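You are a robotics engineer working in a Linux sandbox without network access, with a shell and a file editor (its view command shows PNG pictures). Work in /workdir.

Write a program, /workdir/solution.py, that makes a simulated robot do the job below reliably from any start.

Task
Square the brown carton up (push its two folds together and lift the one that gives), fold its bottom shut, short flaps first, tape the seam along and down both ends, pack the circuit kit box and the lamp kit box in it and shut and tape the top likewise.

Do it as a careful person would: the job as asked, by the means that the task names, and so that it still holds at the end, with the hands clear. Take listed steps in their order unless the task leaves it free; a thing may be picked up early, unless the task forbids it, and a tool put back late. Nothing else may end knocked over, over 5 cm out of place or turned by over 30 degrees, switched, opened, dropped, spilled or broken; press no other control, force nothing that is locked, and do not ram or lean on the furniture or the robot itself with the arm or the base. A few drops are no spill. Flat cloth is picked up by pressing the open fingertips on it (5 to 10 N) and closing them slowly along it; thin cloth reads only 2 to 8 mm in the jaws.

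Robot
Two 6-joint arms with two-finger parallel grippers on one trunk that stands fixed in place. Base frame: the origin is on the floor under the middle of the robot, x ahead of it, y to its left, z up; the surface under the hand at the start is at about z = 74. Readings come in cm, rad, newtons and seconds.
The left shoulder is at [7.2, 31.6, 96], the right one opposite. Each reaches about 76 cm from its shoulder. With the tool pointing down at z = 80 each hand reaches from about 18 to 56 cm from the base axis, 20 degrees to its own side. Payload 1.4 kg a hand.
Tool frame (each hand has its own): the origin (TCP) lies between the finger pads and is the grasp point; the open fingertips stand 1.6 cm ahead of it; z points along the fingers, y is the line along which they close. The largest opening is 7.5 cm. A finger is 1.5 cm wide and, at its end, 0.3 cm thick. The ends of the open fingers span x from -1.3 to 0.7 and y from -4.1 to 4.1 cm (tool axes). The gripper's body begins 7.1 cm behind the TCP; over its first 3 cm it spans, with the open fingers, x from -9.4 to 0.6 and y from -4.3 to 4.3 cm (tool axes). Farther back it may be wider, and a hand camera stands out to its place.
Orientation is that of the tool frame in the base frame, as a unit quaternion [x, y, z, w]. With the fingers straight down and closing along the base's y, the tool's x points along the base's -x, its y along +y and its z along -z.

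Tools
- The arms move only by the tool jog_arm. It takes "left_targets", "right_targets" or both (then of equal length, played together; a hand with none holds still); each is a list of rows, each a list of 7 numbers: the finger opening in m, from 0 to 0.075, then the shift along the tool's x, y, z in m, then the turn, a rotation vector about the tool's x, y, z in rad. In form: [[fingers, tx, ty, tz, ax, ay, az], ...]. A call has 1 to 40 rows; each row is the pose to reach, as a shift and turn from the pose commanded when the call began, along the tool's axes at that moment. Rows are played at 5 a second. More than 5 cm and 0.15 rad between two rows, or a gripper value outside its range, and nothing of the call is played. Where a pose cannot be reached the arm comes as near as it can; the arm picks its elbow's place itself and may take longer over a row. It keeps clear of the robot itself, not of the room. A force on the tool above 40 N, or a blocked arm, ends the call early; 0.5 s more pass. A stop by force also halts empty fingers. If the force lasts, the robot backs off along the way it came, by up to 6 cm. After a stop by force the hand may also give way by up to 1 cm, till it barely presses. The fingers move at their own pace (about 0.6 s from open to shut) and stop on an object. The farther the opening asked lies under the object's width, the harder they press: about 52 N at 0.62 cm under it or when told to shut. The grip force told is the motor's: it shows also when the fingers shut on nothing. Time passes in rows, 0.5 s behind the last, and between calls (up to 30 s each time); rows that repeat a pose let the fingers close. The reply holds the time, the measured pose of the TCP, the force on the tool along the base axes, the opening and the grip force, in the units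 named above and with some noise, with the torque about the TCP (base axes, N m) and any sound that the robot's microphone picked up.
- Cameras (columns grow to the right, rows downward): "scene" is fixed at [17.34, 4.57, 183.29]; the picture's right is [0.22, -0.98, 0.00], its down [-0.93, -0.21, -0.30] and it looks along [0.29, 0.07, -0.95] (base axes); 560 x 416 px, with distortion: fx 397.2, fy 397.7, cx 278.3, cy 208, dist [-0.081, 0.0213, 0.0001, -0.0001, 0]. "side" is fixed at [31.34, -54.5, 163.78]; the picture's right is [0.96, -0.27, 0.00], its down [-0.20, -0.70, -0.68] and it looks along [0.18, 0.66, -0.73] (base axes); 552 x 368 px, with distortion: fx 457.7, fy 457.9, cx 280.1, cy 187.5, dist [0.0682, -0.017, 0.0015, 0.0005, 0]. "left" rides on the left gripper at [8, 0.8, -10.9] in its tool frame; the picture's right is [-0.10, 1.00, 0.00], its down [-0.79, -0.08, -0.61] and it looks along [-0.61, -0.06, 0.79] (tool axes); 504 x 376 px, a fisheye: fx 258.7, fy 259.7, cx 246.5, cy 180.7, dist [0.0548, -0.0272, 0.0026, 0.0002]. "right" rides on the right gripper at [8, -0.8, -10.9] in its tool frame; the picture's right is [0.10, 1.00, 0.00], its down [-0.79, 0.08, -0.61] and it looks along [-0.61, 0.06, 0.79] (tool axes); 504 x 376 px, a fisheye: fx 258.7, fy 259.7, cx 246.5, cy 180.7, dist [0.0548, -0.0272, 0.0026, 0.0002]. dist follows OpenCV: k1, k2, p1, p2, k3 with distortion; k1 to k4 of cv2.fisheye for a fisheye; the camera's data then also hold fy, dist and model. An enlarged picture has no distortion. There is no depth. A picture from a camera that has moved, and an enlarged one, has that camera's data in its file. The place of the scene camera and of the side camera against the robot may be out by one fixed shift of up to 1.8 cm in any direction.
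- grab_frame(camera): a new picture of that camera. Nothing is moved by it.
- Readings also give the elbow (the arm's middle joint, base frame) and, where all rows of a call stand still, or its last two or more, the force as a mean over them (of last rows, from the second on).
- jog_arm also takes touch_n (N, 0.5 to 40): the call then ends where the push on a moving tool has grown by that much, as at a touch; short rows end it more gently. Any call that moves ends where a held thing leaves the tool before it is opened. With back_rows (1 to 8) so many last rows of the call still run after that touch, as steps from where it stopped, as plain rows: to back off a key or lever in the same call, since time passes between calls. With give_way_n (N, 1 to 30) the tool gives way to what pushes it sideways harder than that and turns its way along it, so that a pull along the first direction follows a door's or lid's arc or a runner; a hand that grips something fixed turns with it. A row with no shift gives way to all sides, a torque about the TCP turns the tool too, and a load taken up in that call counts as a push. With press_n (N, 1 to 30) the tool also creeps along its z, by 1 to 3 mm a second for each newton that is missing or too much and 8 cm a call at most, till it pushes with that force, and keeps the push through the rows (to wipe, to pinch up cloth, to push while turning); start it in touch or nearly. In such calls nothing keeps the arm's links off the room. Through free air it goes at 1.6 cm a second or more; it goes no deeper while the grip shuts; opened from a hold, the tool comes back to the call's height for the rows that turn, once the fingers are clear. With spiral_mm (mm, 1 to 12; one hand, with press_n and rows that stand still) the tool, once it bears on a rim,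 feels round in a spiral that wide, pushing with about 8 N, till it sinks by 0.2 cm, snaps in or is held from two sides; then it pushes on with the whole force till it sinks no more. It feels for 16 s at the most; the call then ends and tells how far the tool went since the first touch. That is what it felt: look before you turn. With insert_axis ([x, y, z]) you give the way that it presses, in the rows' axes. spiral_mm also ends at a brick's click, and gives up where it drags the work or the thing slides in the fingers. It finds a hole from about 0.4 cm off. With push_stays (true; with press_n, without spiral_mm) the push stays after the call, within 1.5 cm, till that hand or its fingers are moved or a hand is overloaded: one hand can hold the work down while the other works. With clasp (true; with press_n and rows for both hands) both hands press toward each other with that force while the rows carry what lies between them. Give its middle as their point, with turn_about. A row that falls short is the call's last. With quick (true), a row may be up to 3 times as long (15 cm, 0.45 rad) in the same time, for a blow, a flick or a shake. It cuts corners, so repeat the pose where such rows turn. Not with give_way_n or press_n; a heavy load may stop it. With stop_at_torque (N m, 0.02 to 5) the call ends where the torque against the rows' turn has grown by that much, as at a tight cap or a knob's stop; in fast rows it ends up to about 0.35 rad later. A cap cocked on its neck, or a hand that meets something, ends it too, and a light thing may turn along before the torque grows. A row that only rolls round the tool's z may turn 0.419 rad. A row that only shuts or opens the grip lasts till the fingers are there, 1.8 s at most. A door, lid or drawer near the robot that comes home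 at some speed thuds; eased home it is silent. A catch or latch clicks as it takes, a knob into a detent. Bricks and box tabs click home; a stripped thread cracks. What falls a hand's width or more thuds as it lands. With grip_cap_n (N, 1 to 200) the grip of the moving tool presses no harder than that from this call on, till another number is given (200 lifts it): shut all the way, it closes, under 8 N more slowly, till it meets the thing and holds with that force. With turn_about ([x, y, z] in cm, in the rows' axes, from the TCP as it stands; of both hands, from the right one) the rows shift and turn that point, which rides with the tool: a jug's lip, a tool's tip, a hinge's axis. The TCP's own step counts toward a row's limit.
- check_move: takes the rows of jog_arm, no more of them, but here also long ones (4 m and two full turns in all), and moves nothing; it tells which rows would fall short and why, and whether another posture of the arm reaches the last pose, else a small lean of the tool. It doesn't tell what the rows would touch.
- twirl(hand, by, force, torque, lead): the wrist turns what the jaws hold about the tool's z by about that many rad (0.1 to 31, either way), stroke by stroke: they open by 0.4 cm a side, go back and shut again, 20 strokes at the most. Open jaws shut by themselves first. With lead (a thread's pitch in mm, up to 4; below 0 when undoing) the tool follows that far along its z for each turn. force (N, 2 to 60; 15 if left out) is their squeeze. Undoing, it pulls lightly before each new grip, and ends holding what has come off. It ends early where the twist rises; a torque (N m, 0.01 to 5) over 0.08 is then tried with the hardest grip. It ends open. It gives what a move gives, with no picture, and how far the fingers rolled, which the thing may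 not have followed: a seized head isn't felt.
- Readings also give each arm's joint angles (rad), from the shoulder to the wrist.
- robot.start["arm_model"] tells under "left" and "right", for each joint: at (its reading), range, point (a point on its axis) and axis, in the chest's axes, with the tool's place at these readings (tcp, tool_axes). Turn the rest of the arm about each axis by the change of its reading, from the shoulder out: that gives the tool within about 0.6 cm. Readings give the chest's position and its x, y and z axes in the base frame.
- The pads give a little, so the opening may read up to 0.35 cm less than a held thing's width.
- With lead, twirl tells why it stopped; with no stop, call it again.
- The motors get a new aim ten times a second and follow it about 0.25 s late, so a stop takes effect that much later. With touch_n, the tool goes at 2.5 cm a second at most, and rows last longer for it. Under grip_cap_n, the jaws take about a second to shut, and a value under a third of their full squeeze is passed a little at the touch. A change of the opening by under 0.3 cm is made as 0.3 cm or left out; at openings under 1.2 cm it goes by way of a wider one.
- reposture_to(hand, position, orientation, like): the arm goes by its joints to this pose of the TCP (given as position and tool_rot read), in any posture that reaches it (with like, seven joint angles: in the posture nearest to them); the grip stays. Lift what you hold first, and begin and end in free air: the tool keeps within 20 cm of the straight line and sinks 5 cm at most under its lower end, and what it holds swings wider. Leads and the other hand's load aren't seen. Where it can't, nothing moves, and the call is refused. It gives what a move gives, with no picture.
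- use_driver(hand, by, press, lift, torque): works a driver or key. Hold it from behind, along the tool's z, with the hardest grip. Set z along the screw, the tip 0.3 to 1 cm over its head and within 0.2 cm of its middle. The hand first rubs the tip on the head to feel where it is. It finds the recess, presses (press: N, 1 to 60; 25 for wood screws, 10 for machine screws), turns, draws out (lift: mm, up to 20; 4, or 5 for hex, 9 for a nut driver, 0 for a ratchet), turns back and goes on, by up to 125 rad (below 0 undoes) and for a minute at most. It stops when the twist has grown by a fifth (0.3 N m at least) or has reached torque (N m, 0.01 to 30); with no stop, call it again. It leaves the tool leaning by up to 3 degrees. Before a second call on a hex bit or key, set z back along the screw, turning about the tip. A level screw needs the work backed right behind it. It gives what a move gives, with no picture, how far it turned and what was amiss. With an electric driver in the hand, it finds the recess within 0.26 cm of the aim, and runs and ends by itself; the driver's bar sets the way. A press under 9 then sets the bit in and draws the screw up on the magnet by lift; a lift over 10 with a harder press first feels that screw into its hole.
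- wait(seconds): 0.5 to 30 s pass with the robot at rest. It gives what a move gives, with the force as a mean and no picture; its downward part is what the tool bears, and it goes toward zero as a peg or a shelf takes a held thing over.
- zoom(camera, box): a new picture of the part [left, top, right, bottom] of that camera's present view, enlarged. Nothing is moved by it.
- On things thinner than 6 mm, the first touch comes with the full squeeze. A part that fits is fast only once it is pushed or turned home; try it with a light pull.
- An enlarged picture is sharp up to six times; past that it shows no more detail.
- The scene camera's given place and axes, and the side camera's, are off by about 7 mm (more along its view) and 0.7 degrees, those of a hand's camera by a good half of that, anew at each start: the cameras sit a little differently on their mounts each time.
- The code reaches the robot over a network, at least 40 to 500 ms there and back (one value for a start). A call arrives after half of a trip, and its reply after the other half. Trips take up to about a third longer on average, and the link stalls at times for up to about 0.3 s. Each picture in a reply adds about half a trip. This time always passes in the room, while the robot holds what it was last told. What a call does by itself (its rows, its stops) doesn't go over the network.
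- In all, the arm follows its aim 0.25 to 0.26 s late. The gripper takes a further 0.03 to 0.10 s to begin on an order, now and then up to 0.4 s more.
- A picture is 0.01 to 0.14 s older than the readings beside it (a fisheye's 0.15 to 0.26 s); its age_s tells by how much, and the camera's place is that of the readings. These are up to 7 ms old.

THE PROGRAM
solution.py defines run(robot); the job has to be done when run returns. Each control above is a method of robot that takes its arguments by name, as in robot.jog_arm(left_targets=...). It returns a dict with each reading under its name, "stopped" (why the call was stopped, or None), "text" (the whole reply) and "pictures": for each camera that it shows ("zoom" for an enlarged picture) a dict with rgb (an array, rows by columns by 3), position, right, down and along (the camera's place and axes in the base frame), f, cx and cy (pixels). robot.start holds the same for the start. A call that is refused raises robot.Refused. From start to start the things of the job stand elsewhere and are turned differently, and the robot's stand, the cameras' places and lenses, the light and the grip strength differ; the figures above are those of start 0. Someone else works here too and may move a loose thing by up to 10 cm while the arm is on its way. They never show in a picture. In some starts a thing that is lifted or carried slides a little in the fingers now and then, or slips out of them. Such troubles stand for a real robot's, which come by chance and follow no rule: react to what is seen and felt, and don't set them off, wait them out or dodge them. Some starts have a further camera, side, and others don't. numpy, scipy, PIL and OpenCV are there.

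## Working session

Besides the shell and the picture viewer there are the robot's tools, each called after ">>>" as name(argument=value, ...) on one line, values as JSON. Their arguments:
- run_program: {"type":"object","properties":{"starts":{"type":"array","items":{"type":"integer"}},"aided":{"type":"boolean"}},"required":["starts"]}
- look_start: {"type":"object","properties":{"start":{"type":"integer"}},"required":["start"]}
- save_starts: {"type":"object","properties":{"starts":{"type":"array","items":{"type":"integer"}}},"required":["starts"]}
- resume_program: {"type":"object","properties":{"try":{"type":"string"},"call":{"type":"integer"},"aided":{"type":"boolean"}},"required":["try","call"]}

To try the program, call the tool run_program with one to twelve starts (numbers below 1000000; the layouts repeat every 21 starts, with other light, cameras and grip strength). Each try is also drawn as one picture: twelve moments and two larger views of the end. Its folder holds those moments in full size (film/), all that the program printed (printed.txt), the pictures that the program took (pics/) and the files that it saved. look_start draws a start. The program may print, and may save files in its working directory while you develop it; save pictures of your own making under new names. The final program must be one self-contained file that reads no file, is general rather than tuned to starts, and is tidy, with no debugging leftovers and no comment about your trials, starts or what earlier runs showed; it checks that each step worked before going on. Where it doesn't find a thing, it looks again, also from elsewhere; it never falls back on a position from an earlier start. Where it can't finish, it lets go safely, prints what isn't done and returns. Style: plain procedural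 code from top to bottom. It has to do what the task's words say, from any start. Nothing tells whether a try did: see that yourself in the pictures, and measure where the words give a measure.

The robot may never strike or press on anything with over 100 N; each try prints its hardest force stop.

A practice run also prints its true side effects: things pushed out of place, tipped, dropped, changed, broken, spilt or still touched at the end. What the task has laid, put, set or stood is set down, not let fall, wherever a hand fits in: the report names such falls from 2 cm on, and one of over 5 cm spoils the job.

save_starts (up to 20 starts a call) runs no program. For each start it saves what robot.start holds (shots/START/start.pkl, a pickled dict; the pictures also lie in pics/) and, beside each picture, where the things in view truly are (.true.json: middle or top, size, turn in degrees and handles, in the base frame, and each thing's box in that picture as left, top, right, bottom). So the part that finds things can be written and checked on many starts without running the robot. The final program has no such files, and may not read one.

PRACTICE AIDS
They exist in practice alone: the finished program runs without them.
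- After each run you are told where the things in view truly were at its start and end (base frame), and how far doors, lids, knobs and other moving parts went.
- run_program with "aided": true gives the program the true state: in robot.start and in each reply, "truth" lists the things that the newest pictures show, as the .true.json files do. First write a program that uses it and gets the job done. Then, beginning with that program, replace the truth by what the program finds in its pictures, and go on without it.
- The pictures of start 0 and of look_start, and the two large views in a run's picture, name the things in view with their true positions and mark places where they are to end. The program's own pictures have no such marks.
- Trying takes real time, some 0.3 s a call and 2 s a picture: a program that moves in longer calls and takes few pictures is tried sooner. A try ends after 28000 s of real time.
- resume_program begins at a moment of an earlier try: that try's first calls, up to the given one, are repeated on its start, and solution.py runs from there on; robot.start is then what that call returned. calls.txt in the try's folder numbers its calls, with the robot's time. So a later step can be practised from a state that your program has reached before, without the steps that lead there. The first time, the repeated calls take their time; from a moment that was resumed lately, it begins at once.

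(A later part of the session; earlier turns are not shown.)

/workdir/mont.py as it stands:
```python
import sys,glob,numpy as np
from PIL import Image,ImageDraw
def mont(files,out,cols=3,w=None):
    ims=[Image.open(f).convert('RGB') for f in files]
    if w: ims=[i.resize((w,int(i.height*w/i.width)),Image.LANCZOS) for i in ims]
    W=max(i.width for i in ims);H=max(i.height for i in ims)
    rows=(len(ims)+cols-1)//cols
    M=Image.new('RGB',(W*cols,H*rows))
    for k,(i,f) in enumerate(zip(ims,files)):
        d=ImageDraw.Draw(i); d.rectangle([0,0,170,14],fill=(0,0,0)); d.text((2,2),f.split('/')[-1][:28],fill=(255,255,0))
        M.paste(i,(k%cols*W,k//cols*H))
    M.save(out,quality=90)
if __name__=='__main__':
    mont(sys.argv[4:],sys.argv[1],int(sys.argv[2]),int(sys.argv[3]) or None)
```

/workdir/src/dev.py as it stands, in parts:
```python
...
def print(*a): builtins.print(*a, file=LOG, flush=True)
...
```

```bash
cd /workdir && cat src/dev.py src/steps.py e39.py
```

```text
import time, pickle, builtins
np.set_printoptions(precision=2, suppress=True, linewidth=150)
LOG = open("log.txt", "a")
def print(*a): builtins.print(*a, file=LOG, flush=True)
S = STATE; CAM = {}
def f1(v, n=1): return ",".join(f"{x:.{n}f}" for x in v)
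def cal2():
    for h, off, tilt, sh in (("left", (-1.56,-0.23,-1.01,-4.36,1.24,-2.18), (-.12,.51), (-.1,.41,.15)), ("right", (-1.19,0.43,-0.27,-2.32,0.63,3.18), (.04,-.51), (.1,-.41,-.15))):
        ARM[h]["zero"] = np.radians(off)
        ARM[h]["stand"] = frame([0,0,.2], rot("z", 1.1)) @ frame(BASE[h] + sh, rot("x", tilt[0]) @ rot("y", tilt[1])) @ frame(-BASE[h])
def seen(r):
    if "truth" in r: S.setdefault("truth", {}).update({t["name"]: t for t in r["truth"]}); S["seen"] = {t["name"] for t in r["truth"]}
    S["last"] = r
def begin(robot):
    S.update(robot=robot, n=0, mem={}); cal2(); note(robot.start); seen(robot.start)
    for h in HANDS: adopt(h); ARM[h]["grip"] = 7.5
    if RESUME:
        import base64
        st = pickle.loads(base64.b64decode(RESUME)); CAM.update(st.pop("cams", {}))
        if "cmd" in st:
            for h in HANDS: ARM[h].update(sent=st["cmd"][h], aim=true_pose(h, joints(h, st["cmd"][h])[0]), grip=st["grip"][h])
        else:
            for h in HANDS:
                ARM[h].update(st["arm"][h])
                if "lead" not in st["arm"][h]: ARM[h].update(lead=ARM[h]["trim"], trim=np.zeros(6), load=(0,np.zeros(3)))
        S.update({k: v for k, v in st.items() if k not in ("cmd", "grip", "arm")})
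def record():
    with open("states.pkl", "ab") as f:
        pickle.dump({**{k: v for k, v in S.items() if k not in ("robot", "last")}, "arm": ARM, "cams": {c: {**p, "rgb": np.zeros(p["rgb"].shape[:2] + (0,))} for c, p in CAM.items()}}, f)
_call, _play, _note = call, play, note
def call(name, **kw):
    record(); S["n"] += 1
    r = _call(name, **kw); seen(r)
    for h in HANDS:
        if h + "_ft_torque" in r: ARM[h]["torque"] = np.array(r[h + "_ft_torque"])
    if r.get("heard"): print(f"[{S['n']}] heard", r["heard"])
    if r.get("stopped") and "as was asked" not in r["stopped"]: print(f"[{S['n']}] STOP", r["stopped"][:150])
    return r
def play(path, options):
    for h, rows in path.items():
        m = min(margin(h, r["aim"]) for r in rows); c = min(clear(h, r["aim"], r["grip"]) for r in rows)
        if m < 8 or c < -1.2: print(f"!! [{S['n']}] {h} margin {m:.1f} clear {c:.1f}", np.degrees(reading_for(h, min((r["aim"] for r in rows), key=lambda T: margin(h, T)))[0]).round())
    n = len(next(iter(path.values())))
    g = min(hand_gap(a["sent"], b["sent"], a["grip"], b["grip"]) for a, b in zip(*(path.get(h, [ARM[h]] * n) for h in HANDS)))
    if g < 3.8: print(f"!! [{S['n']}] hands {g:.1f}")
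    return _play(path, options)
def show(tag="", hands=HANDS):
    out = f"[{S['n']}] {tag} "
    for h in hands:
        h = {"l": "left", "r": "right"}.get(h, h); a = ARM[h]
        out += f"{h[0].upper()} {f1(a['pose'][:3,3])} e{f1(miss(h))}/{np.degrees(apart(a['pose'],a['aim'])[1]):.0f} F{f1(a['force'],0)} g{a['gap']:.1f} "
    print(out)
def parts():
    T = S.get("truth", {})
    g = lambda n: f"{T['brown carton ' + n]['now']:.0f}" if 'brown carton ' + n in S.get("seen", T) else "-"
    c = T.get("brown carton")
    print("    ", f"c {f1(cframe()[0])} y{c['yaw']:.0f} t{c['tilt']}" if c else "", "wall", g("right wall"), g("left wall"),
          *(e + "(lrfb) " + " ".join(g(f"{s} {e} flap") for s in ("left", "right", "front", "back")) for e in ("bottom", "top")))
def proj(p, P):
    d = np.asarray(P, float) - p["position"]
    return np.array([p["cx"] + p["f"] * (d @ p["right"]) / (d @ p["along"]), p["cy"] + p["f"] * (d @ p["down"]) / (d @ p["along"])])
def snap(cam, P=None, rad=22):
    if P is None: return call("grab_frame", camera=cam)["pictures"][cam]
    if cam not in CAM or cam in HANDS: CAM[cam] = S["robot"].start["pictures"][cam] if cam in S["robot"].start.get("pictures",{}) and cam not in HANDS else snap(cam)
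    p = CAM[cam]; c = proj(p, P); w = p["f"] * rad / np.linalg.norm(np.asarray(P) - p["position"])
    H, W = p["rgb"].shape[:2]
    box = [int(max(0, c[0] - w)), int(max(0, c[1] - w * .75)), int(min(W, c[0] + w)), int(min(H, c[1] + w * .75))]
    return call("zoom", camera=cam, box=box)["pictures"]["zoom"]
def aimed(z, x):
    z = unit(z); x = unit(np.asarray(x, float) - np.dot(x, z) * z); return np.column_stack([x, np.cross(z, x), z])
def cam_pose(hand, eye, target, roll=0.0):
    s = 1 if hand == "left" else -1
    C = frame([8, 0.8 * s, -10.9], aimed([-0.61, -0.06 * s, 0.79], [-0.1 * s, 1, 0]))
    z = unit(np.asarray(target, float) - eye)
    return frame(eye, aimed(z, np.cross(UP, z)) @ rot("z", roll)) @ inv(C)
def thing(n):
    t=S['truth'][n]; return frame(t['centre'],rot("z",t['yaw'])),np.array(t['size'])/2
def cframe():
    a,b=S['truth']['brown carton'],S['truth']['brown carton back wall']
    return (np.array(a['centre'])+b['centre'])/2,a['yaw']
def work(z,yaw0):
    c,y=cframe(); y+=180*round((yaw0-y)/180)
    return frame([c[0],c[1],z],rot("z",y))
def ang(n): return S['truth']['brown carton '+n]['now']
def report(tag,h,Ts,gap=0,obst=()):
    print(tag,h[0],'margin',round(min(margin(h,T) for T in Ts)),'clear',round(min(clear(h,T,gap,obst) for T in Ts),1))
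def trims(h):
    a=ARM[h]; P,A,T=chain(h,a['q']); tau=np.array([x@(a['torque']+np.cross(T[:3,3]-p,a['force'])/100) for p,x in zip(P,A)])
    print('      dq',f1(np.degrees(a['q']-joints(h,a['sent'])[0])),'trim',f1(np.degrees(a['trim'])),'tau',f1(tau,2))
def gun_true(W):
    g=S['truth']['red tape gun']; c,h=(at(inv(W),p) for p in (g['centre'],g['handles'][0]))
    d=h-c; l=np.degrees(np.arctan2(d[0],d[2]))-9.8; G=gun_at(np.eye(4),0,0,l)
    r=c-at(G,[-14.15,5.2,0]); r[1]=c[1]-d[1]*14.15/9.3
    m=inv(W)@ARM['right']['pose']@inv(GRASP)
    return f'roller true {f1(r)} l{l:.0f} read {f1(m[:3,3])} l{np.degrees(np.arctan2(-m[0,0],-m[2,0])):.0f}'
def gtrue(W):
    g=S['truth']['red tape gun']; c,h=(at(inv(W),p) for p in (g['centre'],g['handles'][0]))
    d=h-c; l=np.degrees(np.arctan2(d[0],d[2]))-9.8; G=gun_at(np.eye(4),0,0,l)
    r=c-at(G,[-14.15,5.2,0]); r[1]=c[1]-d[1]*14.15/9.3; G[:3,3]=r
    return G

def glook(tag,top,cam=None,s=-11,rad=10):
    W=work(top,189)
    if cam: snap(cam,at(W,[s,0,-2]),rad)
    r=ARM['right']; print(f"[{S['n']}] {tag} {gun_true(W)} F{f1(r['force'],0)} c{f1(cframe()[0])} y{cframe()[1]:.0f}")
def peek(hand, target, dirs, dist=(14,18,22), boxes=()):
    best=None
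    for d in dirs:
        for r in dist:
            for roll in range(-180,180,15):
                T=cam_pose(hand,np.asarray(target)+unit(d)*r,target,roll); sc=min(margin(hand,T),4*clear(hand,T,0,boxes),4*(hand_gap(*((T,ARM['right']['aim']) if hand=='left' else (ARM['left']['aim'],T)))-2))
                if best is None or sc>best[0]: best=(sc,T)
    print('peek margin',best[0])
    H=shifted(hand,UP*6)
    if margin(hand,H)<5: H=ARM[hand]['aim']
    move(**{hand:[H]+[(T,0) for T in swing(hand,H,best[1])]},hold=1,fresh=True); return snap(hand)
def check(hand,Ts,gap=0):
    rows=[[gap/100,*(D[:3,3]/100).tolist(),*turn_of(D).tolist()] for D in (inv(ARM[hand]['sent'])@chain(hand,reading_for(hand,T)[0])[2] for T in Ts)]
    return call('check_move',**{hand+'_targets':rows})['text']


# ---------------------------------------------------------------- taping

GRASP = frame([-19.0, 3.6, 0], tool(0, 72))
ROLLER = inv(GRASP)[:3, 3]
GUN_LOAD = (4.4, at(inv(GRASP), [-11.5, 4.5, 0]))


def gun_at(W, s, h, lean, side=0.0):
    """The gun with its roller at a place by the seam and its handle leaning toward the robot."""
    return W @ frame([s, side, h], rot("y", lean) @ [[0, -1, 0], [0, 0, 1], [-1, 0, 0]])


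def rolling(W, s, h, lean, along=0.0, up=0.0):
    return gun_at(W, s, h, lean) @ GRASP, None, W[:3, :3] @ [along, 0, up], ROLLER


def across(W, h, opening, press=0.0):
    return W @ tip([3.5, 0, h], tool(165, 35), (0.6, 0, 1.6)), opening, -press * UP


def take_gun(G):
    P = G @ GRASP
    move(right=[(frame(12 * UP) @ P, 5), frame(4 * UP) @ P], fresh=True)
    move(right=P, step=1, hold=2)
    settle("right")
    move(right=(P, 0), hold=4)
    ARM["right"]["load"] = GUN_LOAD
    move(right=frame(10 * UP) @ P, step=1.5, hold=1, fresh=True)


def return_gun(G):
    P = G @ GRASP
    move(right=swing("right", ARM["right"]["aim"], frame(14 * UP) @ P) + [frame(2.5 * UP) @ P], hold=1, fresh=True)
    settle("right", rounds=2)
    move(right=frame(-0.2 * UP) @ P, step=0.5, hold=1)
    ARM["right"]["load"] = (0.0, np.zeros(3))
    move(right=frame(-0.2 * UP) @ P, hold=1)
    move(right=(frame(-0.2 * UP) @ P, 5), hold=4)
    move(right=[frame(3 * UP) @ P, frame(14 * UP) @ P], step=2, fresh=True)


def tape(W):
    top=W[2,3]
    V = W @ frame([-0.8, 0.8, 1.0])
    R = W[:3, :3]
    lean = next((l for l in range(12, 26) if margin("right", gun_at(V, -13.6, -3.6, l) @ GRASP) > 5), 26)
    deep = min(3.8, 56 / lean); print(lean,deep)
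    T = gun_at(V, -14, 1, 32) @ GRASP
    move(right=swing("right", ARM["right"]["aim"], aside("right", T, -18)) + swing("right", aside("right", T, -18), T, 3) + [rolling(V, -14, -deep, lean + 4)], hold=1)
    move(right=rolling(V, -13.3, -deep, lean), step=0.5, hold=1, learn=HANDS)
    settle("right", rounds=2, within=0.3); glook('ready',top)
    move(right=rolling(V, -12.3, -deep, lean, 3), step=0.4, hold=2); glook('wall',top)
    move(right=rolling(V, -12.3, -deep / 2, lean + 2, 3), step=0.4, hold=1, learn=HANDS); glook('wall',top)
    move(right=rolling(V, -12.3, 0, lean + 8, 3), step=0.4, hold=1, learn=HANDS); glook('up',top)
    move(right=rolling(V, -11.4, 1.6, 26), step=0.4, hold=1, learn=HANDS); glook('over',top)
    move(right=rolling(V, -8, 1.5, 28), step=0.4, hold=1, learn=HANDS); glook('over',top)
    move(right=rolling(V, -7.5, 1.2, 28, 0, -6), step=0.4, hold=1, learn=HANDS); glook('press',top)
    move(left=[shifted("left", R @ [3, -2, 2.5]), shifted("left", R @ [6, -14, 6])], fresh=True)
    move(left=swing("left", ARM["left"]["aim"], tip(at(W, [2, -20, 10]), tool(-60, 45)), 3))
    V = W @ frame([-0.3, 0.8, 0.7])
    for s, lean in ((-2, 36), (3, 42), (7, 45)):
        move(right=rolling(V, s, 1.2, lean, 0, -6), step=0.6, hold=1, learn=HANDS); glook('top',top)
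    T = tip(at(W, [-4, 0, 0]), tool(-50, 48))
    move(left=[(frame(5 * UP) @ T, 3), frame(1.0 * UP) @ T])
    settle("left", rounds=2)
    move(left=(T, 3, -12 * UP), step=0.6, hold=1); settle("left", rounds=1); glook('held',top); parts(); trims('left')
    move(right=rolling(V, 10.5, 1.2, 48, 0, -4), step=0.5, hold=1, learn=HANDS); glook('edge',top)
    move(right=rolling(V, 13.2, 1.0, 50), step=0.4, hold=1, learn=HANDS); settle("right", rounds=2, within=0.5); glook('corner',top)
    move(right=rolling(V, 13.0, -0.6, 53), step=0.4, hold=1); glook('corner',top)
    move(right=rolling(V, 12.2, -1, 53, -5), step=0.4, hold=1, learn=HANDS); glook('wall',top)
    for h in (-3.5, -6.5):
        move(right=rolling(V, 12.2, h, 53, -5), step=0.4, hold=1, learn=HANDS); glook('down',top)
    STATE["heard"] = ""
    for lean in (46, 40, 34):
        move(right=rolling(V, 12.3, -6.5, lean, -7), step=0.4, turn=0.04, hold=1, learn=HANDS); glook('tilt',top)
        if "snap" in STATE["heard"]:
            break
    T = gun_at(V, 12, 4, 46) @ GRASP
    move(right=[rolling(V, 14, -5, 42), rolling(V, 13.5, 2, 46), T], step=1, fresh=True)
    move(right=swing("right", T, aside("right", T, -25), 3))
    move(left=[shifted("left", 4 * UP), shifted("left", R @ [0, -14, 8])], fresh=True)
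def clasp(W, s, z, out=0.0, force=0.0,pl=30,tl=30,g=0):
    return {"left": (W @ tip([s, -(7.7 + out), z - W[2, 3]], rot("y",pl)@tool(90, tl)), g, force * W[:3, 1]),
            "right": (W @ tip([s, 7.7 + out, z - W[2, 3]], tool(-120, 30)), 0, -force * W[:3, 1])}
def both(ways):
    return {hand: [way[hand] for way in ways] for hand in HANDS}
def tell(tag):
    T=S['truth']; a,b=T['brown carton'],T['brown carton back wall']; L,R=ARM['left'],ARM['right']
    print(S['n'],tag,'tips',f1([at(x['pose'],[-.3,0,1.6])[2] for x in (L,R)]),'walls',a['centre'][2],b['centre'][2],'span %.1f'%np.diff(a['foot_top_z'])[0],'F',f1(L['force'],0),f1(R['force'],0),'y',f1([at(inv(work(91.9,189))@x['pose'],[-.3,0,1.6])[1] for x in (L,R)]))
def run(robot):
    begin(robot); z0=87.5
    for F,k in ((12,dict(pl=0,tl=25,g=6)),(12,dict(pl=-45,tl=25,g=0)),(12,dict(pl=-75,tl=5,g=0)),(12,dict(pl=-105,tl=-12,g=0))):
        W=work(91.9,189); print(F,k)
        a=clasp(W,0,z0,3,**k); move(**{h:[(T,a[h][1]) for T in swing(h,ARM[h]['aim'],a[h][0],4)] for h in HANDS},fresh=True)
        move(**both([clasp(W,0,z0,1,**k)]),hold=1,fresh=True); settle(*HANDS,rounds=1,within=.3)
        move(**both([clasp(W,0,z0,0,**k),clasp(W,0,z0,0,F,**k)]),step=.6,hold=2); tell('clasped')
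        for dz in (1,2,3):
            move(**both([clasp(W,0,z0+dz,0,F,**k)]),step=.5,hold=1); tell('up')
        snap('scene',at(W,[0,-8,-3]),7)
        move(**both([clasp(W,0,z0+1,0,F,**k),clasp(W,0,z0,0,0,**k),clasp(W,0,z0,3,**k)]),step=.6)
```

```bash
cd /workdir && cat old/src2/steps.py; ls old old/*/; sed -n 400,440p runs/037_start2/solution.py
```

```text
SIDE = {"left": -1, "right": 1}
def gun_at(W,s,h,lean,side=0):
    l=np.radians(lean)
    return W@frame([s,side,h],aimed([0,1,0],[-np.sin(l),0,-np.cos(l)]))
def gun_grasp(p,flip=0,along=-19.5): return frame([along,3.6,0],tool(0,p,180*flip))
def on_flap(W,hand,a,r=5.1,s=1.5):
    a=np.radians(a); k=SIDE[hand]
    return tip(at(W,[s,k*(7.6-r*np.sin(a)+.6*np.cos(a)),.2+r*np.cos(a)+.6*np.sin(a)]),tool(60,45) if k>0 else tool(-60,35))
def on_wall(W,hand,out,h=-2.5,s=3):
    return tip(at(W,[s,SIDE[hand]*(7.6+out),h]),tool(58,22,60) if hand=='right' else tool(-75,10,-90))
def across(W,h,g,s=3.5,f=0):
    T=W@tip([s,0,h],tool(165,35),(.6,0,1.6)); return T,g,lead('left',T,[0,0,-f])
Q=gun_grasp(55)
def gun_way(G,push=(0,0,0)):
    T=G@Q; return T,None,lead('right',T,UP*4.4,at(inv(Q),[-11.5,4.5,0]))+lead('right',T,push,at(inv(Q),[0,0,0]))
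def take_gun():
    g=S['truth']['red tape gun']; G=frame(g['centre'],rot("z",g['yaw']))@frame([14.15,-5.2,0]); S['mem']['gun']=G
    P=G@Q
    move(right=[(frame(UP*12)@P,5),frame(UP*4)@P]); move(right=P,step=1,hold=2); settle('right')
    move(right=(P,0,None),hold=4); show('grip','r')
    move(right=gun_way(frame(UP*10)@G),step=1.5,hold=2); show('lifted','r'); trims('right'); print(ARM['right']['torque'])
def trims(h):
    a=ARM[h]; P,A,T=chain(h,a['q']); tau=np.array([x@(a['torque']+np.cross(T[:3,3]-p,a['force'])/100) for p,x in zip(P,A)])
    print('      dq',f1(np.degrees(a['q']-joints(h,a['sent'])[0])),'trim',f1(np.degrees(a['trim'])),'tau',f1(tau,2))
def gun_true(W):
    g=S['truth']['red tape gun']; c,h=(at(inv(W),p) for p in (g['centre'],g['handles'][0]))
    d=h-c; l=np.degrees(np.arctan2(d[0],d[2]))-9.8; G=gun_at(np.eye(4),0,0,l)
    r=c-at(G,[-14.15,5.2,0]); r[1]=c[1]-d[1]*14.15/9.3
    m=inv(W)@ARM['right']['pose']@inv(Q)
    return f'roller true {f1(r)} l{l:.0f} read {f1(m[:3,3])} l{np.degrees(np.arctan2(-m[0,0],-m[2,0])):.0f}'
def push(W,hand,a,r,s=3):
    T=on_flap(W,hand,a,r,s); n=W[:3,:3]@[0,-SIDE[hand]*np.cos(np.radians(a)),-np.sin(np.radians(a))]
    return T,0,lead(hand,T,n*(a>0)*(25+a/6)/r)
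def astride(W,a,r=5.3,s=3,f=None,side=0,g=5.9):
    t=np.radians(a); spot=(.6,g/2+.2,1.6)
    T=W@tip([s,7.6-r*np.sin(t)+.3*np.cos(t),.2+r*np.cos(t)+.3*np.sin(t)],rot("x",-18)@tool(180,55),spot)
    n=np.array([0,-np.cos(t),-np.sin(t)])*(max(0,a-25)/1.5/r if f is None else f)+[0,-side,0]
    return T,g,lead('right',T,W[:3,:3]@n,spot)
def poke(W,a,r=6.0,s=3):
    t=np.radians(a)
    return tip(at(W,[s,-(7.6-r*np.sin(t)+.5*np.cos(t)),.2+r*np.cos(t)+.5*np.sin(t)]),tool(-62,12+max(a,0)*.35))

def gway(V,s,h,l,fs=0,fh=0): return gun_way(gun_at(V,s,h,l),V[:3,:3]@[fs,0,fh])
def glook(tag,top,cam=None,s=-11,rad=10):
    W=work(top,189)
    if cam: snap(cam,at(W,[s,0,-2]),rad)
    r=ARM['right']; print(f"[{S['n']}] {tag} {gun_true(W)} F{f1(r['force'],0)} c{f1(cframe()[0])} y{cframe()[1]:.0f}")
def gtrue(W):
    g=S['truth']['red tape gun']; c,h=(at(inv(W),p) for p in (g['centre'],g['handles'][0]))
    d=h-c; l=np.degrees(np.arctan2(d[0],d[2]))-9.8; G=gun_at(np.eye(4),0,0,l)
    r=c-at(G,[-14.15,5.2,0]); r[1]=c[1]-d[1]*14.15/9.3; G[:3,3]=r
    return G
old:
e1.py
e10.py
e11.py
e12.py
e13.py
e14.py
e15.py
e16.py
e17.py
e18.py
e19.py
e2.py
e20.py
e21.py
e22.py
e23.py
e24.py
e25.py
e3.py
e4.py
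e5.py
e6.py
e7.py
e8.py
e9.py
fkcheck.py
src
src2
t1.py

old/src/:
dev.py
kin.py
steps.py

old/src2/:
ORDER
dev.py
kin.py
motion.py
steps.py
    return frame([c[0],c[1],z],rot("z",y))
def ang(n): return S['truth']['brown carton '+n]['now']
def report(tag,h,Ts,gap=0,obst=()):
    print(tag,h[0],'margin',round(min(margin(h,T) for T in Ts)),'clear',round(min(clear(h,T,gap,obst) for T in Ts),1))
def gun_at(W,s,h,lean,side=0):
    l=np.radians(lean)
    return W@frame([s,side,h],aimed([0,1,0],[-np.sin(l),0,-np.cos(l)]))
def gun_grasp(p,flip=0,along=-19.5): return frame([along,3.6,0],tool(0,p,180*flip))
def fold_long(W,W2):
    def A(W,s,h,b,g,x0): return (W@tip([s,7.45-x0,h],rot("x",b)@tool(180,60),np.array([.6,g/2+.15,1.6])),g)
    def B(s,y,h,p=55): return W@tip([s,y,h],tool(8,p),np.array([.6,0,1.6]))
    move(left=[B(-9,-2,6),B(-6,-2,4)],right=[A(W,13,5,30,7.5,1.3),A(W,7,4,30,7.5,1.3)],hold=1)
    move(left=B(-6,-2,-.3),right=A(W,6,-.8,30,7.5,1.3),step=1,hold=2); show('down'); parts()
    move(right=[A(W,6,h,b,g,x) for h,b,g,x in ((-.8,38,5.5,.8),(-.8,46,3.5,.5),(-.5,48,2.0,.4),(-.2,48,1.3,.4),(0,48,0,.3))],turn=.04,hold=3); show('b'); parts()
    G=inv(W)@ARM['right']['aim']
    move(left=[B(-9,-2,4),B(-16,-2,8),frame([42,22,W[2,3]+8],tool(-60,35))])
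    move(right=[blend(W,W2,s)@G for s in np.linspace(0,1,6)],hold=2); settle('right'); show('yawed','r'); snap('scene',W2[:3,3],26); parts()
    W=W2
    def K(s,y,h): return tip(at(W,[s,y,h]),tool(-75,10,-90))
    move(left=[K(5,-14,0),K(5,-9,-2.5)]); move(left=K(5,-7.2,-2.5),step=1,hold=1)
    def O(a,r,b,g,dz=0,s=6):
        a=np.radians(a)
        return (W@tip([s,7.6-r*np.sin(a)+.2*np.cos(a),.2+r*np.cos(a)+.2*np.sin(a)+dz],rot("x",b)@tool(180,60),np.array([.6,-g/2,1.6])),g)
    move(right=[O(50,.5,48,1.2),O(52,1.5,48,2.2),O(56,4.3,48,2.4)],step=.7,hold=1); show('up'); parts()
    move(right=[O(66,4.3,30,3.8),O(76,4.3,10,5)],step=1,turn=.06,hold=1); show('unrolled'); parts()
    move(right=[O(90,4.5,0,5),O(90,4.5,-8,5,-.8)],step=.5,turn=.06,hold=2); show('A down','r'); parts()
    R0=ARM['right']['aim']
    def K(s,y,h): return tip(at(W,[s,y,h]),tool(58,22,60))
    move(right=[frame(W[:3,:3]@[0,2,4])@R0,frame(W[:3,:3]@[0,5,8])@R0,(K(5,13,4),0),K(3.5,10,-3.5),K(3.5,7.3,-3.5)],left=[shifted('left',W[:3,:3]@[0,-4,2]),frame([38,14,W[2,3]+8],tool(-40,35,-30))],hold=1); show('block'); parts()
    move(left=[H(W,-10.5,11,15,7.5),H(W,-10.5,5,15,7.5)],hold=1)
    move(left=[H(W,-6,5,15,7.5),H(W,-4,4.3,15,7.5),H(W,-3,3.4,12,7.5)],step=1,hold=2); show('B45'); parts()
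    move(left=[H(W,-3.4,2,0,7.5)],step=.7,hold=2); settle('left',rounds=1); show('both'); parts()
    move(left=[H(W,-3.4,.5,0,7.5)+(None,)],step=.7,hold=2)
    for i in range(3): settle('left',rounds=1); show('down'); parts()
    move(right=[K(5,12,-2),K(4,18,6)],hold=1); show('alone'); parts(); snap('scene',W[:3,3],22); snap('side',W[:3,3],22)
def H(W,y,h,b,g,s=3.5): return (W@tip([s,y,h],rot("x",b)@tool(160,50),np.array([.6,g/2,1.6])),g)
Q=gun_grasp(55)
def take_gun():
    g=S['truth']['red tape gun']; G=frame(g['centre'],rot("z",g['yaw']))@frame([14.15,-5.2,0]); S['mem']['gun']=G
    P=G@Q
    move(right=[(frame(UP*12)@P,5),frame(UP*4)@P]); move(right=P,step=1,hold=2); settle('right')
```

```bash
cd /workdir && for f in old/e7.py old/e11.py old/e13.py e27.py e28.py e29.py; do echo "#### $f"; cat $f; done; cat dry.py s1.py
```

```text
#### old/e7.py
def run(robot):
    begin(robot); S['n']=46
    c=-104; RL=tool(c+35,48,-60); RR=tool(c+180-25,48,70)
    S['cmd']={'left':frame(S['pose']['left'][:3,3]-[2.0,5.9,-2.7],RL),'right':frame(S['pose']['right'][:3,3]-[-.5,-5.8,-3.6],RR)}
    u=heading(-97,0)
    snap('scene'); call('wait',seconds=2); parts()
    R0=S['cmd']['right'].copy(); L0=S['cmd']['left'].copy()
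    for a,rel in ((20,0.1),(35,.4),(50,.55),(70,.6),(90,.6),(110,.6)):
        r=np.radians(a); r0=np.radians(10)
        d=-u*15*(np.cos(r0)-np.cos(r))+UP*15*(np.sin(r)-np.sin(r0))
        move(right=frame(d+rel*np.array([-.5,-5.8,-3.6]))@R0,left=frame(rel*np.array([2,5.9,-2.7]))@L0,step=.7,hold=2); show(f'a{a}'); parts()
        if a in(35,70,110): snap('scene',[47,0,80],28); snap('side',[47,0,80],28)
    move(right=shift('right',u*14+UP*2),step=1,hold=2); show('rel'); parts()
    call('wait',seconds=5); parts()
    snap('scene',[47,0,80],28); snap('side',[47,0,80],28)
#### old/e11.py
def run(robot):
    begin(robot); snap('scene'); C=carton(); u=C[:3,0]; parts()
    move(left=shift('left',[0,5,14])); parts()
    R0=S['cmd']['right'].copy(); a0=np.radians(106)
    def P(a): a=np.radians(a); return frame(15*(np.cos(a)-np.cos(a0))*u+(15*(np.sin(a)-np.sin(a0))-.3)*UP)@R0
    for a in (120,135,150,160):
        move(right=P(a),step=1,hold=2); show(f'a{a}','r'); parts()
    snap('scene',[47,5,80],28)
    for a in (150,135,120,105):
        move(right=frame(UP*(160-a)*.04)@P(a),step=1,hold=2); show(f'a{a}','r'); parts()
    move(right=shift('right',[0,0,6])); parts(); call('wait',seconds=10); parts()
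    snap('scene',[47,5,80],28)
#### old/e13.py
def run(robot):
    begin(robot); snap('scene'); S['truth']['brown carton'].update(centre=[44.2,-.6,74.2],yaw=-101); C=carton()@frame([0,0,7.65]); u,v=C[:3,0],C[:3,1]; parts()
    move(left=frame([35,32,103],tool(-20,60)),right=frame([*S['cmd']['right'][:2,3],100],S['cmd']['right'][:3,:3]))
    G=frame([0,-9,7.65],tool(120,0,-90))
    P=C@frame([0,-9,7.65],rot([1,0,0],-20)@tool(120,0,-90)); back=frame(-v*6+UP*.8)@P
    move(right=[frame([32,-12,102],tool(15,35,-60)),frame(UP*6)@back,back],grip={'right':4},hold=2); show('before','r')
    move(right=P,step=1.5,hold=1); move(right=frame(UP*2)@P,grip={'right':1.5},step=.7,hold=1); parts()
    move(right=frame(UP*6)@P,grip={'right':0},step=1,hold=2); show('pinch','r'); parts()
    D=frame([40,-3,74+12.55],rot(UP,-90)@rot([1,0,0],-90)); C=S['cmd']['right']@inv(G)
    way=[frame(UP*(4*np.sin(np.pi*s)**.5+1.5*s))@blend(C,D,s)@G for s in np.linspace(0.05,1,12)]
    report('turn','right',way)
    move(right=way[:6],hold=1); parts(); move(right=way[6:],hold=2); show('turned','r'); parts(); snap('side',[42,0,86],28)
    move(right=D@G,step=.5,hold=2); show('down','r'); parts()
    move(grip={'right':3},hold=2); move(right=shift('right',[-2,-3,7])); snap('scene',[42,0,90],26); parts()
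    C=carton(); c=np.array(S['truth']['brown carton back wall']['centre'])/2+C[:3,3]/2; u=C[:3,0]
    if c[2]<85: c=D[:3,3]; u=D[:3,0]
    c[2]=86.55; print(c,u)
    def P(h,a,r=6):
        n=-u if h=='right' else u; a=np.radians(a)
        return tip(c-n*11+UP*5.05+r*(UP*np.cos(a)+n*np.sin(a))+.5*(UP*np.sin(a)-n*np.cos(a)),aim(n*.5-UP*.866,x=-UP))
    for h in HANDS: report('fold',h,[P(h,a) for a in (-20,45,90,135)])
    move(**{h:[frame(UP*6)@P(h,-20),P(h,-20)] for h in HANDS},grip={h:0 for h in HANDS})
    for top in (45,90,110,135):
        move(**{h:[P(h,a) for a in np.linspace(0,top,12)] for h in HANDS},hold=2); show(f'to {top}'); parts()
        if top==90: snap('side',c+UP*5,24)
        move(**{h:[P(h,a) for a in np.linspace(top,-5,10)] for h in HANDS},hold=2); parts()
    call('wait',seconds=10); parts()
    snap('scene',c+UP*5,24); snap('side',c+UP*5,24)
#### e27.py
def run(robot):
    begin(robot); W=frame([43,-9,91.8],rot("z",189))
    def A(W,s,h,b,g,x0): return (W@tip([s,7.45-x0,h],rot("x",b)@tool(180,60),np.array([.6,g/2+.15,1.6])),g)
    move(right=A(W,6,0,54,0,.3),turn=.04,hold=2); settle('right'); show('more','r'); parts()
    move(right=[A(W,6,h,b,g,x) for h,b,g,x in ((0,40,0,.3),(.2,28,0,.3),(.3,26,3,1.2),(5,26,3.5,3.5),(9,26,3.5,5.5))],step=1.5,turn=.08,hold=1); show('out','r'); parts()
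    W=work(91.8,189); print(W[:3,3])
    def K(s,y,h): return tip(at(W,[s,y,h]),tool(-75,10,-90))
    def P(a,r=5.5,s=3):
        a=np.radians(a); return (tip(at(W,[s,7.6-r*np.sin(a)+.6*np.cos(a),.2+r*np.cos(a)+.6*np.sin(a)]),tool(60,45)),0)
    move(left=[K(3,-14,0),K(3,-10,-2.5)],right=[(frame(UP*5)@P(0)[0],0),P(0)]); move(left=K(3,-7.6,-2.5),right=P(15),step=1,hold=1); show('start'); parts()
    for a in (25,35,45,55,70,90):
        move(right=P(a),step=.7,hold=1); show(f'a{a}'); parts()
    settle('right',rounds=2); show('down'); parts(); snap('scene',W[:3,3],22)
#### e28.py
def run(robot):
    begin(robot); W=work(91.8,189); S['mem']['W']=W
    up=lambda T,h: (frame(UP*h)@T[0],)+T[1:]
    move(left=[on_wall(W,'left',6,0),on_wall(W,'left',2.5,-1.5)],right=[up(astride(W,0),5),astride(W,0)]); move(left=on_wall(W,'left',0,-1.5),right=astride(W,15),step=1,hold=1); show('start'); parts()
    move(right=[astride(W,a) for a in (30,45,60,75)]+[astride(W,90,f=12)],step=.8,hold=1); show('A down'); parts(); trims('right')
    move(left=[on_wall(W,'left',3,-1.5),on_flap(W,'left',-25,6,3),on_flap(W,'left',-12,6,3)],hold=1); show('start'); parts()
    for way,side in (((0,15,30),4),((45,60),2),((75,90),0)):
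        move(left=[push(W,'left',a,6-a/150) for a in way],right=astride(W,90,f=12,side=side),step=.8,hold=1); show('push'); parts(); trims('left'); trims('right')
    if min(ang('front bottom flap'),ang('back bottom flap'))<75 and 'seen' in S and S['last']['text']: return
    move(left=[on_flap(W,'left',a) for a in (70,50,30)]+[across(W,9,7.5),across(W,6,7.5)],right=[astride(W,a,f=0) for a in (70,50,30)]+[on_wall(W,'right',5,8),on_wall(W,'right',10,8)],hold=1); show('over'); parts()
    W=work(91.8,189); S['mem']['W']=W; settle('left')
    move(left=[across(W,3.8,7.5),across(W,2.2,5.6,f=8),across(W,.5,4.8,f=14)],step=.8,hold=2); show('landed','l'); parts(); trims('left')
    settle('left',rounds=1); show('held','l'); parts(); trims('left'); snap('scene',W[:3,3],18)
    if min(ang('front bottom flap'),ang('back bottom flap'))<75 and S['last']['text']: return
    take_gun()
    W=work(92.3,189); S['mem']['W']=W
    move(right=[gun_way(T@inv(Q)) for T in swing('right',ARM['right']['aim'],gun_at(W,-15,4,40,8)@Q)]+[gun_way(gun_at(W,-15,0,34)),gun_way(gun_at(W,-14.5,-2,25))],hold=2); show('ready'); trims('right')
    snap('scene',at(W,[-10,0,6]),22); print(gun_true(W)); parts(); snap('side',at(W,[-12,0,0]),12); snap('right')
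#### e29.py
def run(robot):
    begin(robot); W=work(91.8,189); S['mem']['W']=W
    move(left=[on_wall(W,'left',3,-1.5),poke(W,-25),poke(W,-10)],hold=1); settle('left'); show('start'); parts()
    for a,side in ((10,4),(25,4),(40,3),(55,2),(70,1),(88,0)):
        T=poke(W,a,6-a/150)
        move(left=(T,0,None),right=astride(W,90,f=12,side=side),step=.8,hold=1); settle('left',rounds=2,within=.3); show('push'); parts(); trims('left')
    if min(ang('front bottom flap'),ang('back bottom flap'))<75 and 'seen' in S and S['last']['text']: return
    move(left=[on_flap(W,'left',a) for a in (70,50,30)]+[across(W,9,7.5),across(W,6,7.5)],right=[astride(W,a,f=0) for a in (70,50,30)]+[on_wall(W,'right',5,8),on_wall(W,'right',10,8)],hold=1); show('over'); parts()
    W=work(91.8,189); S['mem']['W']=W; settle('left')
    move(left=[across(W,3.8,7.5),across(W,2.2,5.6,f=8),across(W,.5,4.8,f=14)],step=.8,hold=2); show('landed','l'); parts(); trims('left')
    settle('left',rounds=1); show('held','l'); parts(); trims('left'); snap('scene',W[:3,3],18)
    if min(ang('front bottom flap'),ang('back bottom flap'))<75 and S['last']['text']: return
    take_gun()
    W=work(92.3,189); S['mem']['W']=W
    move(right=[gun_way(T@inv(Q)) for T in swing('right',ARM['right']['aim'],gun_at(W,-15,4,40,8)@Q)]+[gun_way(gun_at(W,-15,0,34)),gun_way(gun_at(W,-14.5,-2,25))],hold=2); show('ready'); trims('right')
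    snap('scene',at(W,[-10,0,6]),22); print(gun_true(W)); parts(); snap('side',at(W,[-12,0,0]),12); snap('right')
import runpy,numpy as np,pickle,json,glob,os,sys,builtins
os.makedirs('/tmp/dry',exist_ok=True); os.chdir('/tmp/dry'); open('log.txt','w').close(); open('states.pkl','w').close()
g={}; exec(open('/workdir/solution.py').read(),g)
st=sys.argv[1]
start=pickle.load(open(f'/workdir/shots/{st}/start.pkl','rb'))
start['truth']=[t for f in glob.glob(f'/workdir/shots/{st}/pics/*.true.json') for t in json.load(open(f))['things']]
class Fake:
    class Refused(Exception): pass
    def __getattr__(s,n):
        def f(**k):
            out={}
            for h,a in g['ARM'].items():
                T=a['sent']
                if h+'_targets' in k:
                    rows=np.array([[0]*7]+k[h+'_targets']); Ds=[g['twist'](np.r_[r[1:4]*100,r[4:]]) for r in rows]; T=T@Ds[-1]
                    for A,B in zip(Ds,Ds[1:]):
                        d,an=g['apart'](A,B)
                        if d>5 or an>.15: builtins.print('!! row too long',g['S']['n'],h,round(d,1),round(an,2))
                out.update({h+'_position':T[:3,3],h+'_tool_rot':g['Rotation'].from_matrix(T[:3,:3]).as_quat(),h+'_finger_gap':a['grip']})
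            return {**out,**{k:v for k,v in start.items() if 'joint' in k or 'force' in k},'stopped':None,'text':'','pictures':{**start['pictures'],'zoom':start['pictures']['scene']}}
        return f
r=Fake(); r.start=start
g['print']=lambda *a: builtins.print(*a) if str(a[0]).startswith('!!') or 'margin' in map(str,a) else None
g['run'](r); builtins.print('dry ok, calls to',g['S']['n'])
import os
_src=''.join(open('/workdir/src/'+f).read() for f in open('/workdir/src/ORDER').read().split()); os.chdir('/tmp'); exec(_src)
import builtins; print=builtins.print
def states(d):
    out={}
    with open('/workdir/'+d+'/states.pkl','rb') as f:
        while True:
            try: st=pickle.load(f); out[st['n']]=st
            except EOFError: return out
```

View /workdir/start0/pics/000_scene.png

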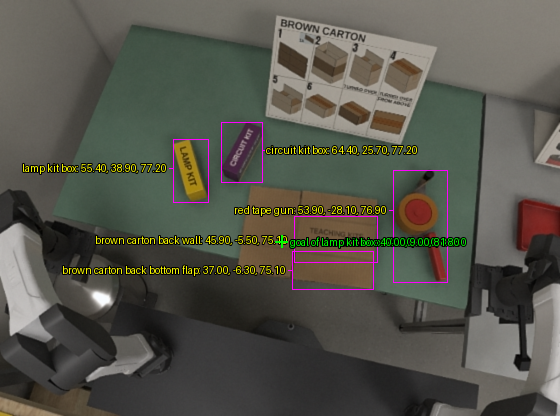

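```bash
cd /workdir && cat lay.py; python3 lay.py; cat old/e4.py old/e6.py | head -60; python3 - <<'P'
import json,glob
d=json.load(open(glob.glob('/workdir/shots/2/pics/*scene*.true.json')[0]))
for t in d['things']: print(t)
P
```

```text
import pickle,json,numpy as np,glob,os
for s in sorted((int(x) for x in os.listdir('shots')),key=lambda s:(s%21,s)):
    d=pickle.load(open(f'shots/{s}/start.pkl','rb'))
    T={}
    for f in glob.glob(f'shots/{s}/pics/*.true.json'):
        for th in json.load(open(f))['things']: T[th['name']]=th
    g=lambda n:(f"{T[n]['centre'][:2]} {T[n]['yaw']}" if n in T else '-')
    b=T.get('brown carton back wall')
    bw=f"{b['centre'][:2]} {np.degrees(np.arctan2(-b['axis'][1],-b['axis'][0])):.0f}" if b else '-'
    print(s%21,s,'back',bw,'| C',g('circuit kit box'),'| L',g('lamp kit box'),'| gun',g('red tape gun'),'| scene',d['pictures']['scene']['position'].round(),'side',d['pictures']['side']['position'].round())
0 0 back [45.9, -5.5] 5 | C [64.4, 25.7] -12.0 | L [55.4, 38.9] -149.0 | gun [53.9, -28.1] 21.0 | scene [ 17.   5. 183.] side [ 31. -54. 164.]
0 21 back [45.9, -5.5] 5 | C [64.4, 25.7] -12.0 | L [55.4, 38.9] -149.0 | gun [53.9, -28.1] 21.0 | scene [ 29.  42. 176.] side [ 30. -56. 140.]
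1 1 back [57.5, -23.0] 31 | C [51.2, 13.3] 169.0 | L [48.2, 24.9] 20.0 | gun [58.6, -46.1] 10.0 | scene [ 30.   1. 185.] side [ 84. -62. 154.]
1 22 back [57.5, -23.0] 31 | C [51.1, 13.4] 169.0 | L [48.2, 24.9] 20.0 | gun - | scene [ 25.  22. 178.] side [ 30. -69. 143.]
2 2 back [44.3, -9.8] -14 | C [49.1, 32.3] 18.0 | L [45.8, 46.6] -130.0 | gun [54.0, -29.7] 16.0 | scene [ 18.   9. 185.] side [  9.  69. 159.]
2 23 back [44.3, -9.8] -14 | C [49.1, 32.3] 18.0 | L [45.8, 46.6] -130.0 | gun [54.0, -29.7] 16.0 | scene [ 22.  24. 185.] side [ 78.  80. 145.]
2 5000 back [44.3, -9.8] -14 | C [49.1, 32.4] 18.0 | L [45.8, 46.6] -130.0 | gun [54.0, -29.7] 16.0 | scene [ 17.   4. 184.] side [ 79. -52. 156.]
3 3 back [47.0, -5.5] -0 | C [49.5, 28.0] 2.0 | L [50.0, 35.8] 173.0 | gun [50.4, -29.6] 10.0 | scene [ 32.   8. 188.] side [ 85. -90. 172.]
3 5001 back [47.0, -5.5] -0 | C [49.5, 28.0] 2.0 | L [50.0, 35.8] 173.0 | gun [50.4, -29.6] 10.0 | scene [ 33.  22. 180.] side [ -5.  73. 190.]
4 4 back [44.2, -14.6] -26 | C [52.8, 20.5] -151.0 | L [56.5, 34.1] 31.0 | gun [49.3, -39.7] 13.0 | scene [  8.  12. 217.] side [ 26. -48. 170.]
4 5002 back [44.2, -14.5] -26 | C [52.8, 20.5] -151.0 | L [56.5, 34.2] 31.0 | gun [49.3, -39.7] 13.0 | scene [ 26.   1. 186.] side [ 40. -57. 166.]
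5 5 back [46.0, -14.7] -10 | C [50.2, 19.4] 28.0 | L [59.8, 35.2] 144.0 | gun [54.3, -36.6] 35.0 | scene [  2. -19. 210.] side [ 60. -67. 149.]
5 5003 back [46.0, -14.7] -10 | C [50.2, 19.4] 28.0 | L [59.8, 35.2] 144.0 | gun [54.3, -36.6] 35.0 | scene [ 15.  15. 180.] side [ 84. -59. 147.]
6 6 back [52.0, -0.5] -0 | C [57.8, 31.5] -2.0 | L [50.6, 43.7] -52.0 | gun [55.4, -24.6] 10.0 | scene [ 38.  23. 180.] side [ 34. -42. 153.]
7 7 back [52.0, -10.5] -0 | C [60.1, 20.4] -3.0 | L [52.5, 42.1] 51.0 | gun - | scene [ 31.  38. 178.] side [ 27. -87. 161.]
8 8 back [61.6, 9.1] 66 | C [43.7, 34.5] -5.0 | L [50.2, 45.1] -23.0 | gun [53.6, -20.3] -6.0 | scene [ 15.  32. 174.] side [ 42. -50. 142.]
9 9 back [42.0, -15.5] -0 | C [49.9, 18.2] 165.0 | L [42.0, 35.9] -128.0 | gun [45.4, -39.6] 10.0 | scene [ 28.  13. 179.] side [ 67. -50. 154.]
10 10 back [51.8, -12.2] 8 | C [64.0, 23.0] 174.0 | L [50.5, 36.1] 179.0 | gun - | scene [ 31.  29. 178.] side [ 17. -55. 141.]
11 11 back [53.6, -6.7] 3 | C [38.2, 38.4] 106.0 | L [48.8, 43.9] 90.0 | gun [47.9, -25.8] -13.0 | scene [ 27.  26. 183.] side [  6. -43. 161.]
12 12 back [46.0, -4.7] -16 | C [46.3, 26.7] 0.0 | L [38.3, 41.5] -58.0 | gun [45.9, -27.6] 20.0 | scene [ 18.  29. 175.] side [ 13. -44. 160.]
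13 13 back [47.0, -10.5] -0 | C [49.5, 23.0] 2.0 | L [50.4, 36.1] 103.0 | gun [50.4, -34.6] 10.0 | scene [ 33.   3. 179.] side [ 16. -65. 190.]
14 14 back [46.9, -30.8] -23 | C [65.9, 0.2] -42.0 | L [78.3, 13.1] -180.0 | gun [36.8, -47.4] -24.0 | scene [ 57.  35. 182.] side [109.  -0. 167.]
14 35 back [46.9, -30.8] -23 | C [65.9, 0.2] -42.0 | L [78.3, 13.1] -180.0 | gun [36.8, -47.4] -24.0 | scene [ 60.  33. 182.] side [122.   5. 154.]
14 77777 back [46.9, -30.8] -23 | C [65.9, 0.2] -42.0 | L [78.3, 13.1] -180.0 | gun [36.8, -47.4] -24.0 | scene [ 53.  30. 184.] side [ 46.  78. 150.]
15 15 back [47.8, -6.3] -3 | C [54.5, 28.0] 2.0 | L [48.9, 42.4] 40.0 | gun - | scene [ 38.   7. 182.] side [ 23.  74. 159.]
15 77778 back [47.8, -6.3] -3 | C [54.5, 28.0] 2.0 | L [48.9, 42.4] 40.0 | gun - | scene [ 37.  16. 179.] side [ 29. -68. 179.]
16 16 back [41.2, -30.5] -27 | C [67.2, -8.7] -42.0 | L [73.8, 2.8] 123.0 | gun [34.3, -50.8] -15.0 | scene [ 61.   8. 174.] side [ 30. -64. 157.]
16 37 back [41.2, -30.5] -27 | C [67.2, -8.7] -42.0 | L [73.8, 2.8] 123.0 | gun [34.3, -50.8] -15.0 | scene [ 38.   6. 174.] side [ 82.  44. 147.]
16 100 back [41.2, -30.5] -27 | C [67.2, -8.7] -42.0 | L [73.8, 2.8] 123.0 | gun [34.3, -50.8] -15.0 | scene [ 43.  38. 214.] side [ 92.  33. 165.]
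17 17 back [46.2, -16.8] -20 | C [51.2, 17.5] -10.0 | L [61.5, 29.9] 146.0 | gun [55.3, -38.6] 15.0 | scene [ 47.   7. 180.] side [ 10. -36. 164.]
17 101 back [46.2, -16.9] -20 | C [51.2, 17.5] -10.0 | L [61.5, 29.9] 146.0 | gun [55.3, -38.7] 15.0 | scene [ 12.   6. 180.] side [ 55. -76. 146.]
18 18 back [39.4, 4.7] -34 | C [41.7, 37.4] -15.0 | L [47.3, 52.9] -13.0 | gun [53.3, -19.6] 31.0 | scene [ 39.  28. 181.] side [ -8.  81. 188.]
18 102 back [39.4, 4.7] -34 | C [41.7, 37.4] -15.0 | L [47.3, 52.9] -13.0 | gun [53.3, -19.6] 31.0 | scene [ 21.  24. 178.] side [ 20. -49. 190.]
19 19 back [49.8, -15.8] -1 | C [52.8, 17.5] -11.0 | L [46.7, 32.1] -36.0 | gun [57.6, -34.8] 24.0 | scene [ 30. -30. 180.] side [ 19.  67. 157.]
19 103 back [49.8, -15.8] -1 | C [52.8, 17.5] -11.0 | L [46.7, 32.1] -36.0 | gun [57.6, -34.8] 24.0 | scene [ 23. -17. 182.] side [ 20.  64. 160.]
20 104 back [49.3, -6.1] -9 | C [59.6, 29.6] 12.0 | L [44.2, 47.2] -91.0 | gun [56.6, -28.1] 25.0 | scene [ 38.  24. 182.] side [ 15. -55. 187.]
def run(robot):
    begin(robot)
    RL=tool(-45,50); RR=tool(45,50)
    move(left=tip([47,20,88],RL),right=tip([42,-22,88],RR),grip=dict(left=0,right=0))
    snap('scene',[47,0,76],30)
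    c=S['truth']['brown carton']; o=np.array(c['centre'][:2]+[74.]); u=heading(c['yaw'],0); v=np.cross(UP,u)
    print(o,u)
    for yl,yr,rl,rr in ((-45,45,-90,90),):
        RL=tool(c['yaw']+35,48,-60); RR=tool(c['yaw']+180-25,48,70)
        a,b=tip(o-13.5*u+[0,0,3],RL),tip(o+28.5*u+[0,0,3],RR)
        for n in ('circuit kit box','red tape gun'):
            t=S['truth'].get(n)
            if t: print(n,[gap_to(balls(h,frame([0,0,-3])@T,0),frame(t['centre'],rot(UP,t['yaw'])),np.array(t['size'])/2).min() for h,T in zip(HANDS,(a,b))])
        move(left=frame([0,0,8])@a,right=frame([0,0,8])@b)
        move(left=a,right=b,step=1.5,hold=1)
        for h in HANDS: land(h); jshow('land',h)
        snap('left',o-11*u,6);snap('right',o+26*u,6);snap('scene',[47,0,76],30)
def run(robot):
    begin(robot)
    o=np.array([48,4.7,74.]); u=heading(-104,0)
    snap('scene')
    L0,R0=S['cmd']['left'].copy(),S['cmd']['right'].copy()
    for hl,hr in ((0.1,0.5),(0.1,0.75),(0.3,0.6),(0.1,1.0)):
        move(left=frame(1.*u+[0,0,hl])@L0,right=frame(-1.*u+[0,0,hr])@R0,step=0.5,hold=1)
        settle(dict(left=L0[:3,3]+1.*u+[0,0,hl],right=R0[:3,3]-1.*u+[0,0,hr]))
        move(left=shift('left',1.6*u),right=shift('right',-1.6*u),step=0.4,hold=3); show(f'{hl} {hr} meet {wall()}')
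        snap('right',o+26*u,3);snap('scene')
        for k in range(4):
            r=move(left=shift('left',1.6*u+[-.6,0,.9]),right=shift('right',-1.6*u+[0.3,0,1.2]),step=0.4,hold=3)
            if wall()[0][0]>8 or r['stopped'] or np.linalg.norm(S['force']['right'])>28: break
        show(f'push {wall()}')
        if wall()[0][0]>8: break
        move(left=frame(1.5*u+[0,0,hl])@L0,right=frame(-1.5*u+[0,0,hr])@R0,step=0.5,hold=1)
        move(left=frame([0,0,hl])@L0,right=frame([0,0,hr])@R0,step=0.5,hold=1)
{'name': 'brown carton', 'centre': [48.0, 4.7, 74.2], 'size': [22.0, 10.1, 0.4], 'yaw': -104.0, 'tilt': 0, 'foot_top_z': [74.0, 74.3]}
{'name': 'circuit kit box', 'centre': [49.1, 32.3, 77.2], 'size': [16.0, 4.8, 6.5], 'yaw': 18.0, 'tilt': 0, 'foot_top_z': [74.0, 80.5], 'box': [166, 173, 207, 238]}
{'name': 'brown carton inside', 'top': [43.6, 5.8, 81.8], 'size': [20.8, 13.8], 'yaw': -104.0}
{'name': 'lamp kit box', 'centre': [45.8, 46.6, 77.2], 'size': [16.0, 4.8, 6.5], 'yaw': -130.0, 'tilt': 0, 'foot_top_z': [74.0, 80.5], 'box': [102, 196, 167, 248]}
{'name': 'red tape gun', 'centre': [54.0, -29.7, 76.9], 'size': [30.7, 12.5, 5.8], 'yaw': 16.0, 'tilt': 0, 'foot_top_z': [74.0, 79.8], 'handles': [[45.5, -33.9, 76.9]], 'box': [378, 107, 444, 213]}
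{'name': 'brown carton right bottom flap', 'centre': [35.2, -11.1, 74.4], 'handles': [[32.9, -8.1, 74.4]], 'moves': 'turns', 'axis': [0.24, 0.97, -0.03], 'pivot': [38.9, -12.1, 74.4], 'now': -0.0, 'shut_open': [90.0, 0.0]}
{'name': 'brown carton right wall', 'centre': [43.4, -13.2, 74.4], 'moves': 'turns', 'axis': [-0.97, 0.24, 0.0], 'pivot': [45.3, -5.9, 74.3], 'now': 2.0, 'shut_open': [90.0, 0.0]}
{'name': 'brown carton back bottom flap', 'centre': [35.7, -7.6, 75.1], 'handles': [[31.9, -10.4, 75.1]], 'moves': 'turns', 'axis': [-0.24, -0.97, 0.0], 'pivot': [39.4, -8.6, 75.1], 'now': 0.0, 'shut_open': [90.0, 0.0], 'box': [298, 220, 380, 258]}
{'name': 'brown carton back wall', 'centre': [44.3, -9.8, 75.1], 'moves': 'turns', 'axis': [-0.97, 0.24, 0.0], 'pivot': [41.6, -20.5, 74.9], 'now': 178.0, 'shut_open': [90.0, 0.0], 'box': [300, 184, 384, 231]}
{'name': 'brown carton back top flap', 'centre': [52.9, -12.0, 75.1], 'handles': [[55.8, -12.7, 75.1]], 'moves': 'turns', 'axis': [0.24, 0.97, 0.0], 'pivot': [49.2, -11.0, 75.1], 'now': 0.0, 'shut_open': [90.0, 0.0], 'box': [306, 159, 384, 195]}
{'name': 'scrap tray', 'centre': [56.5, -63.0, 75.5], 'size': [13.0, 15.0, 3.0], 'yaw': -90.0, 'tilt': 0, 'foot_top_z': [74.0, 77.0], 'box': [486, 119, 536, 174]}
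```

```bash
cd /workdir && python3 mont.py v/a.jpg 5 380 $(for i in 0 1 2 3 4 5 6 7 8 9 10 11 12 13 14 15 16 17 18 19; do ls shots/$i/pics/*scene.png; done)
```

```text
(no output)
```

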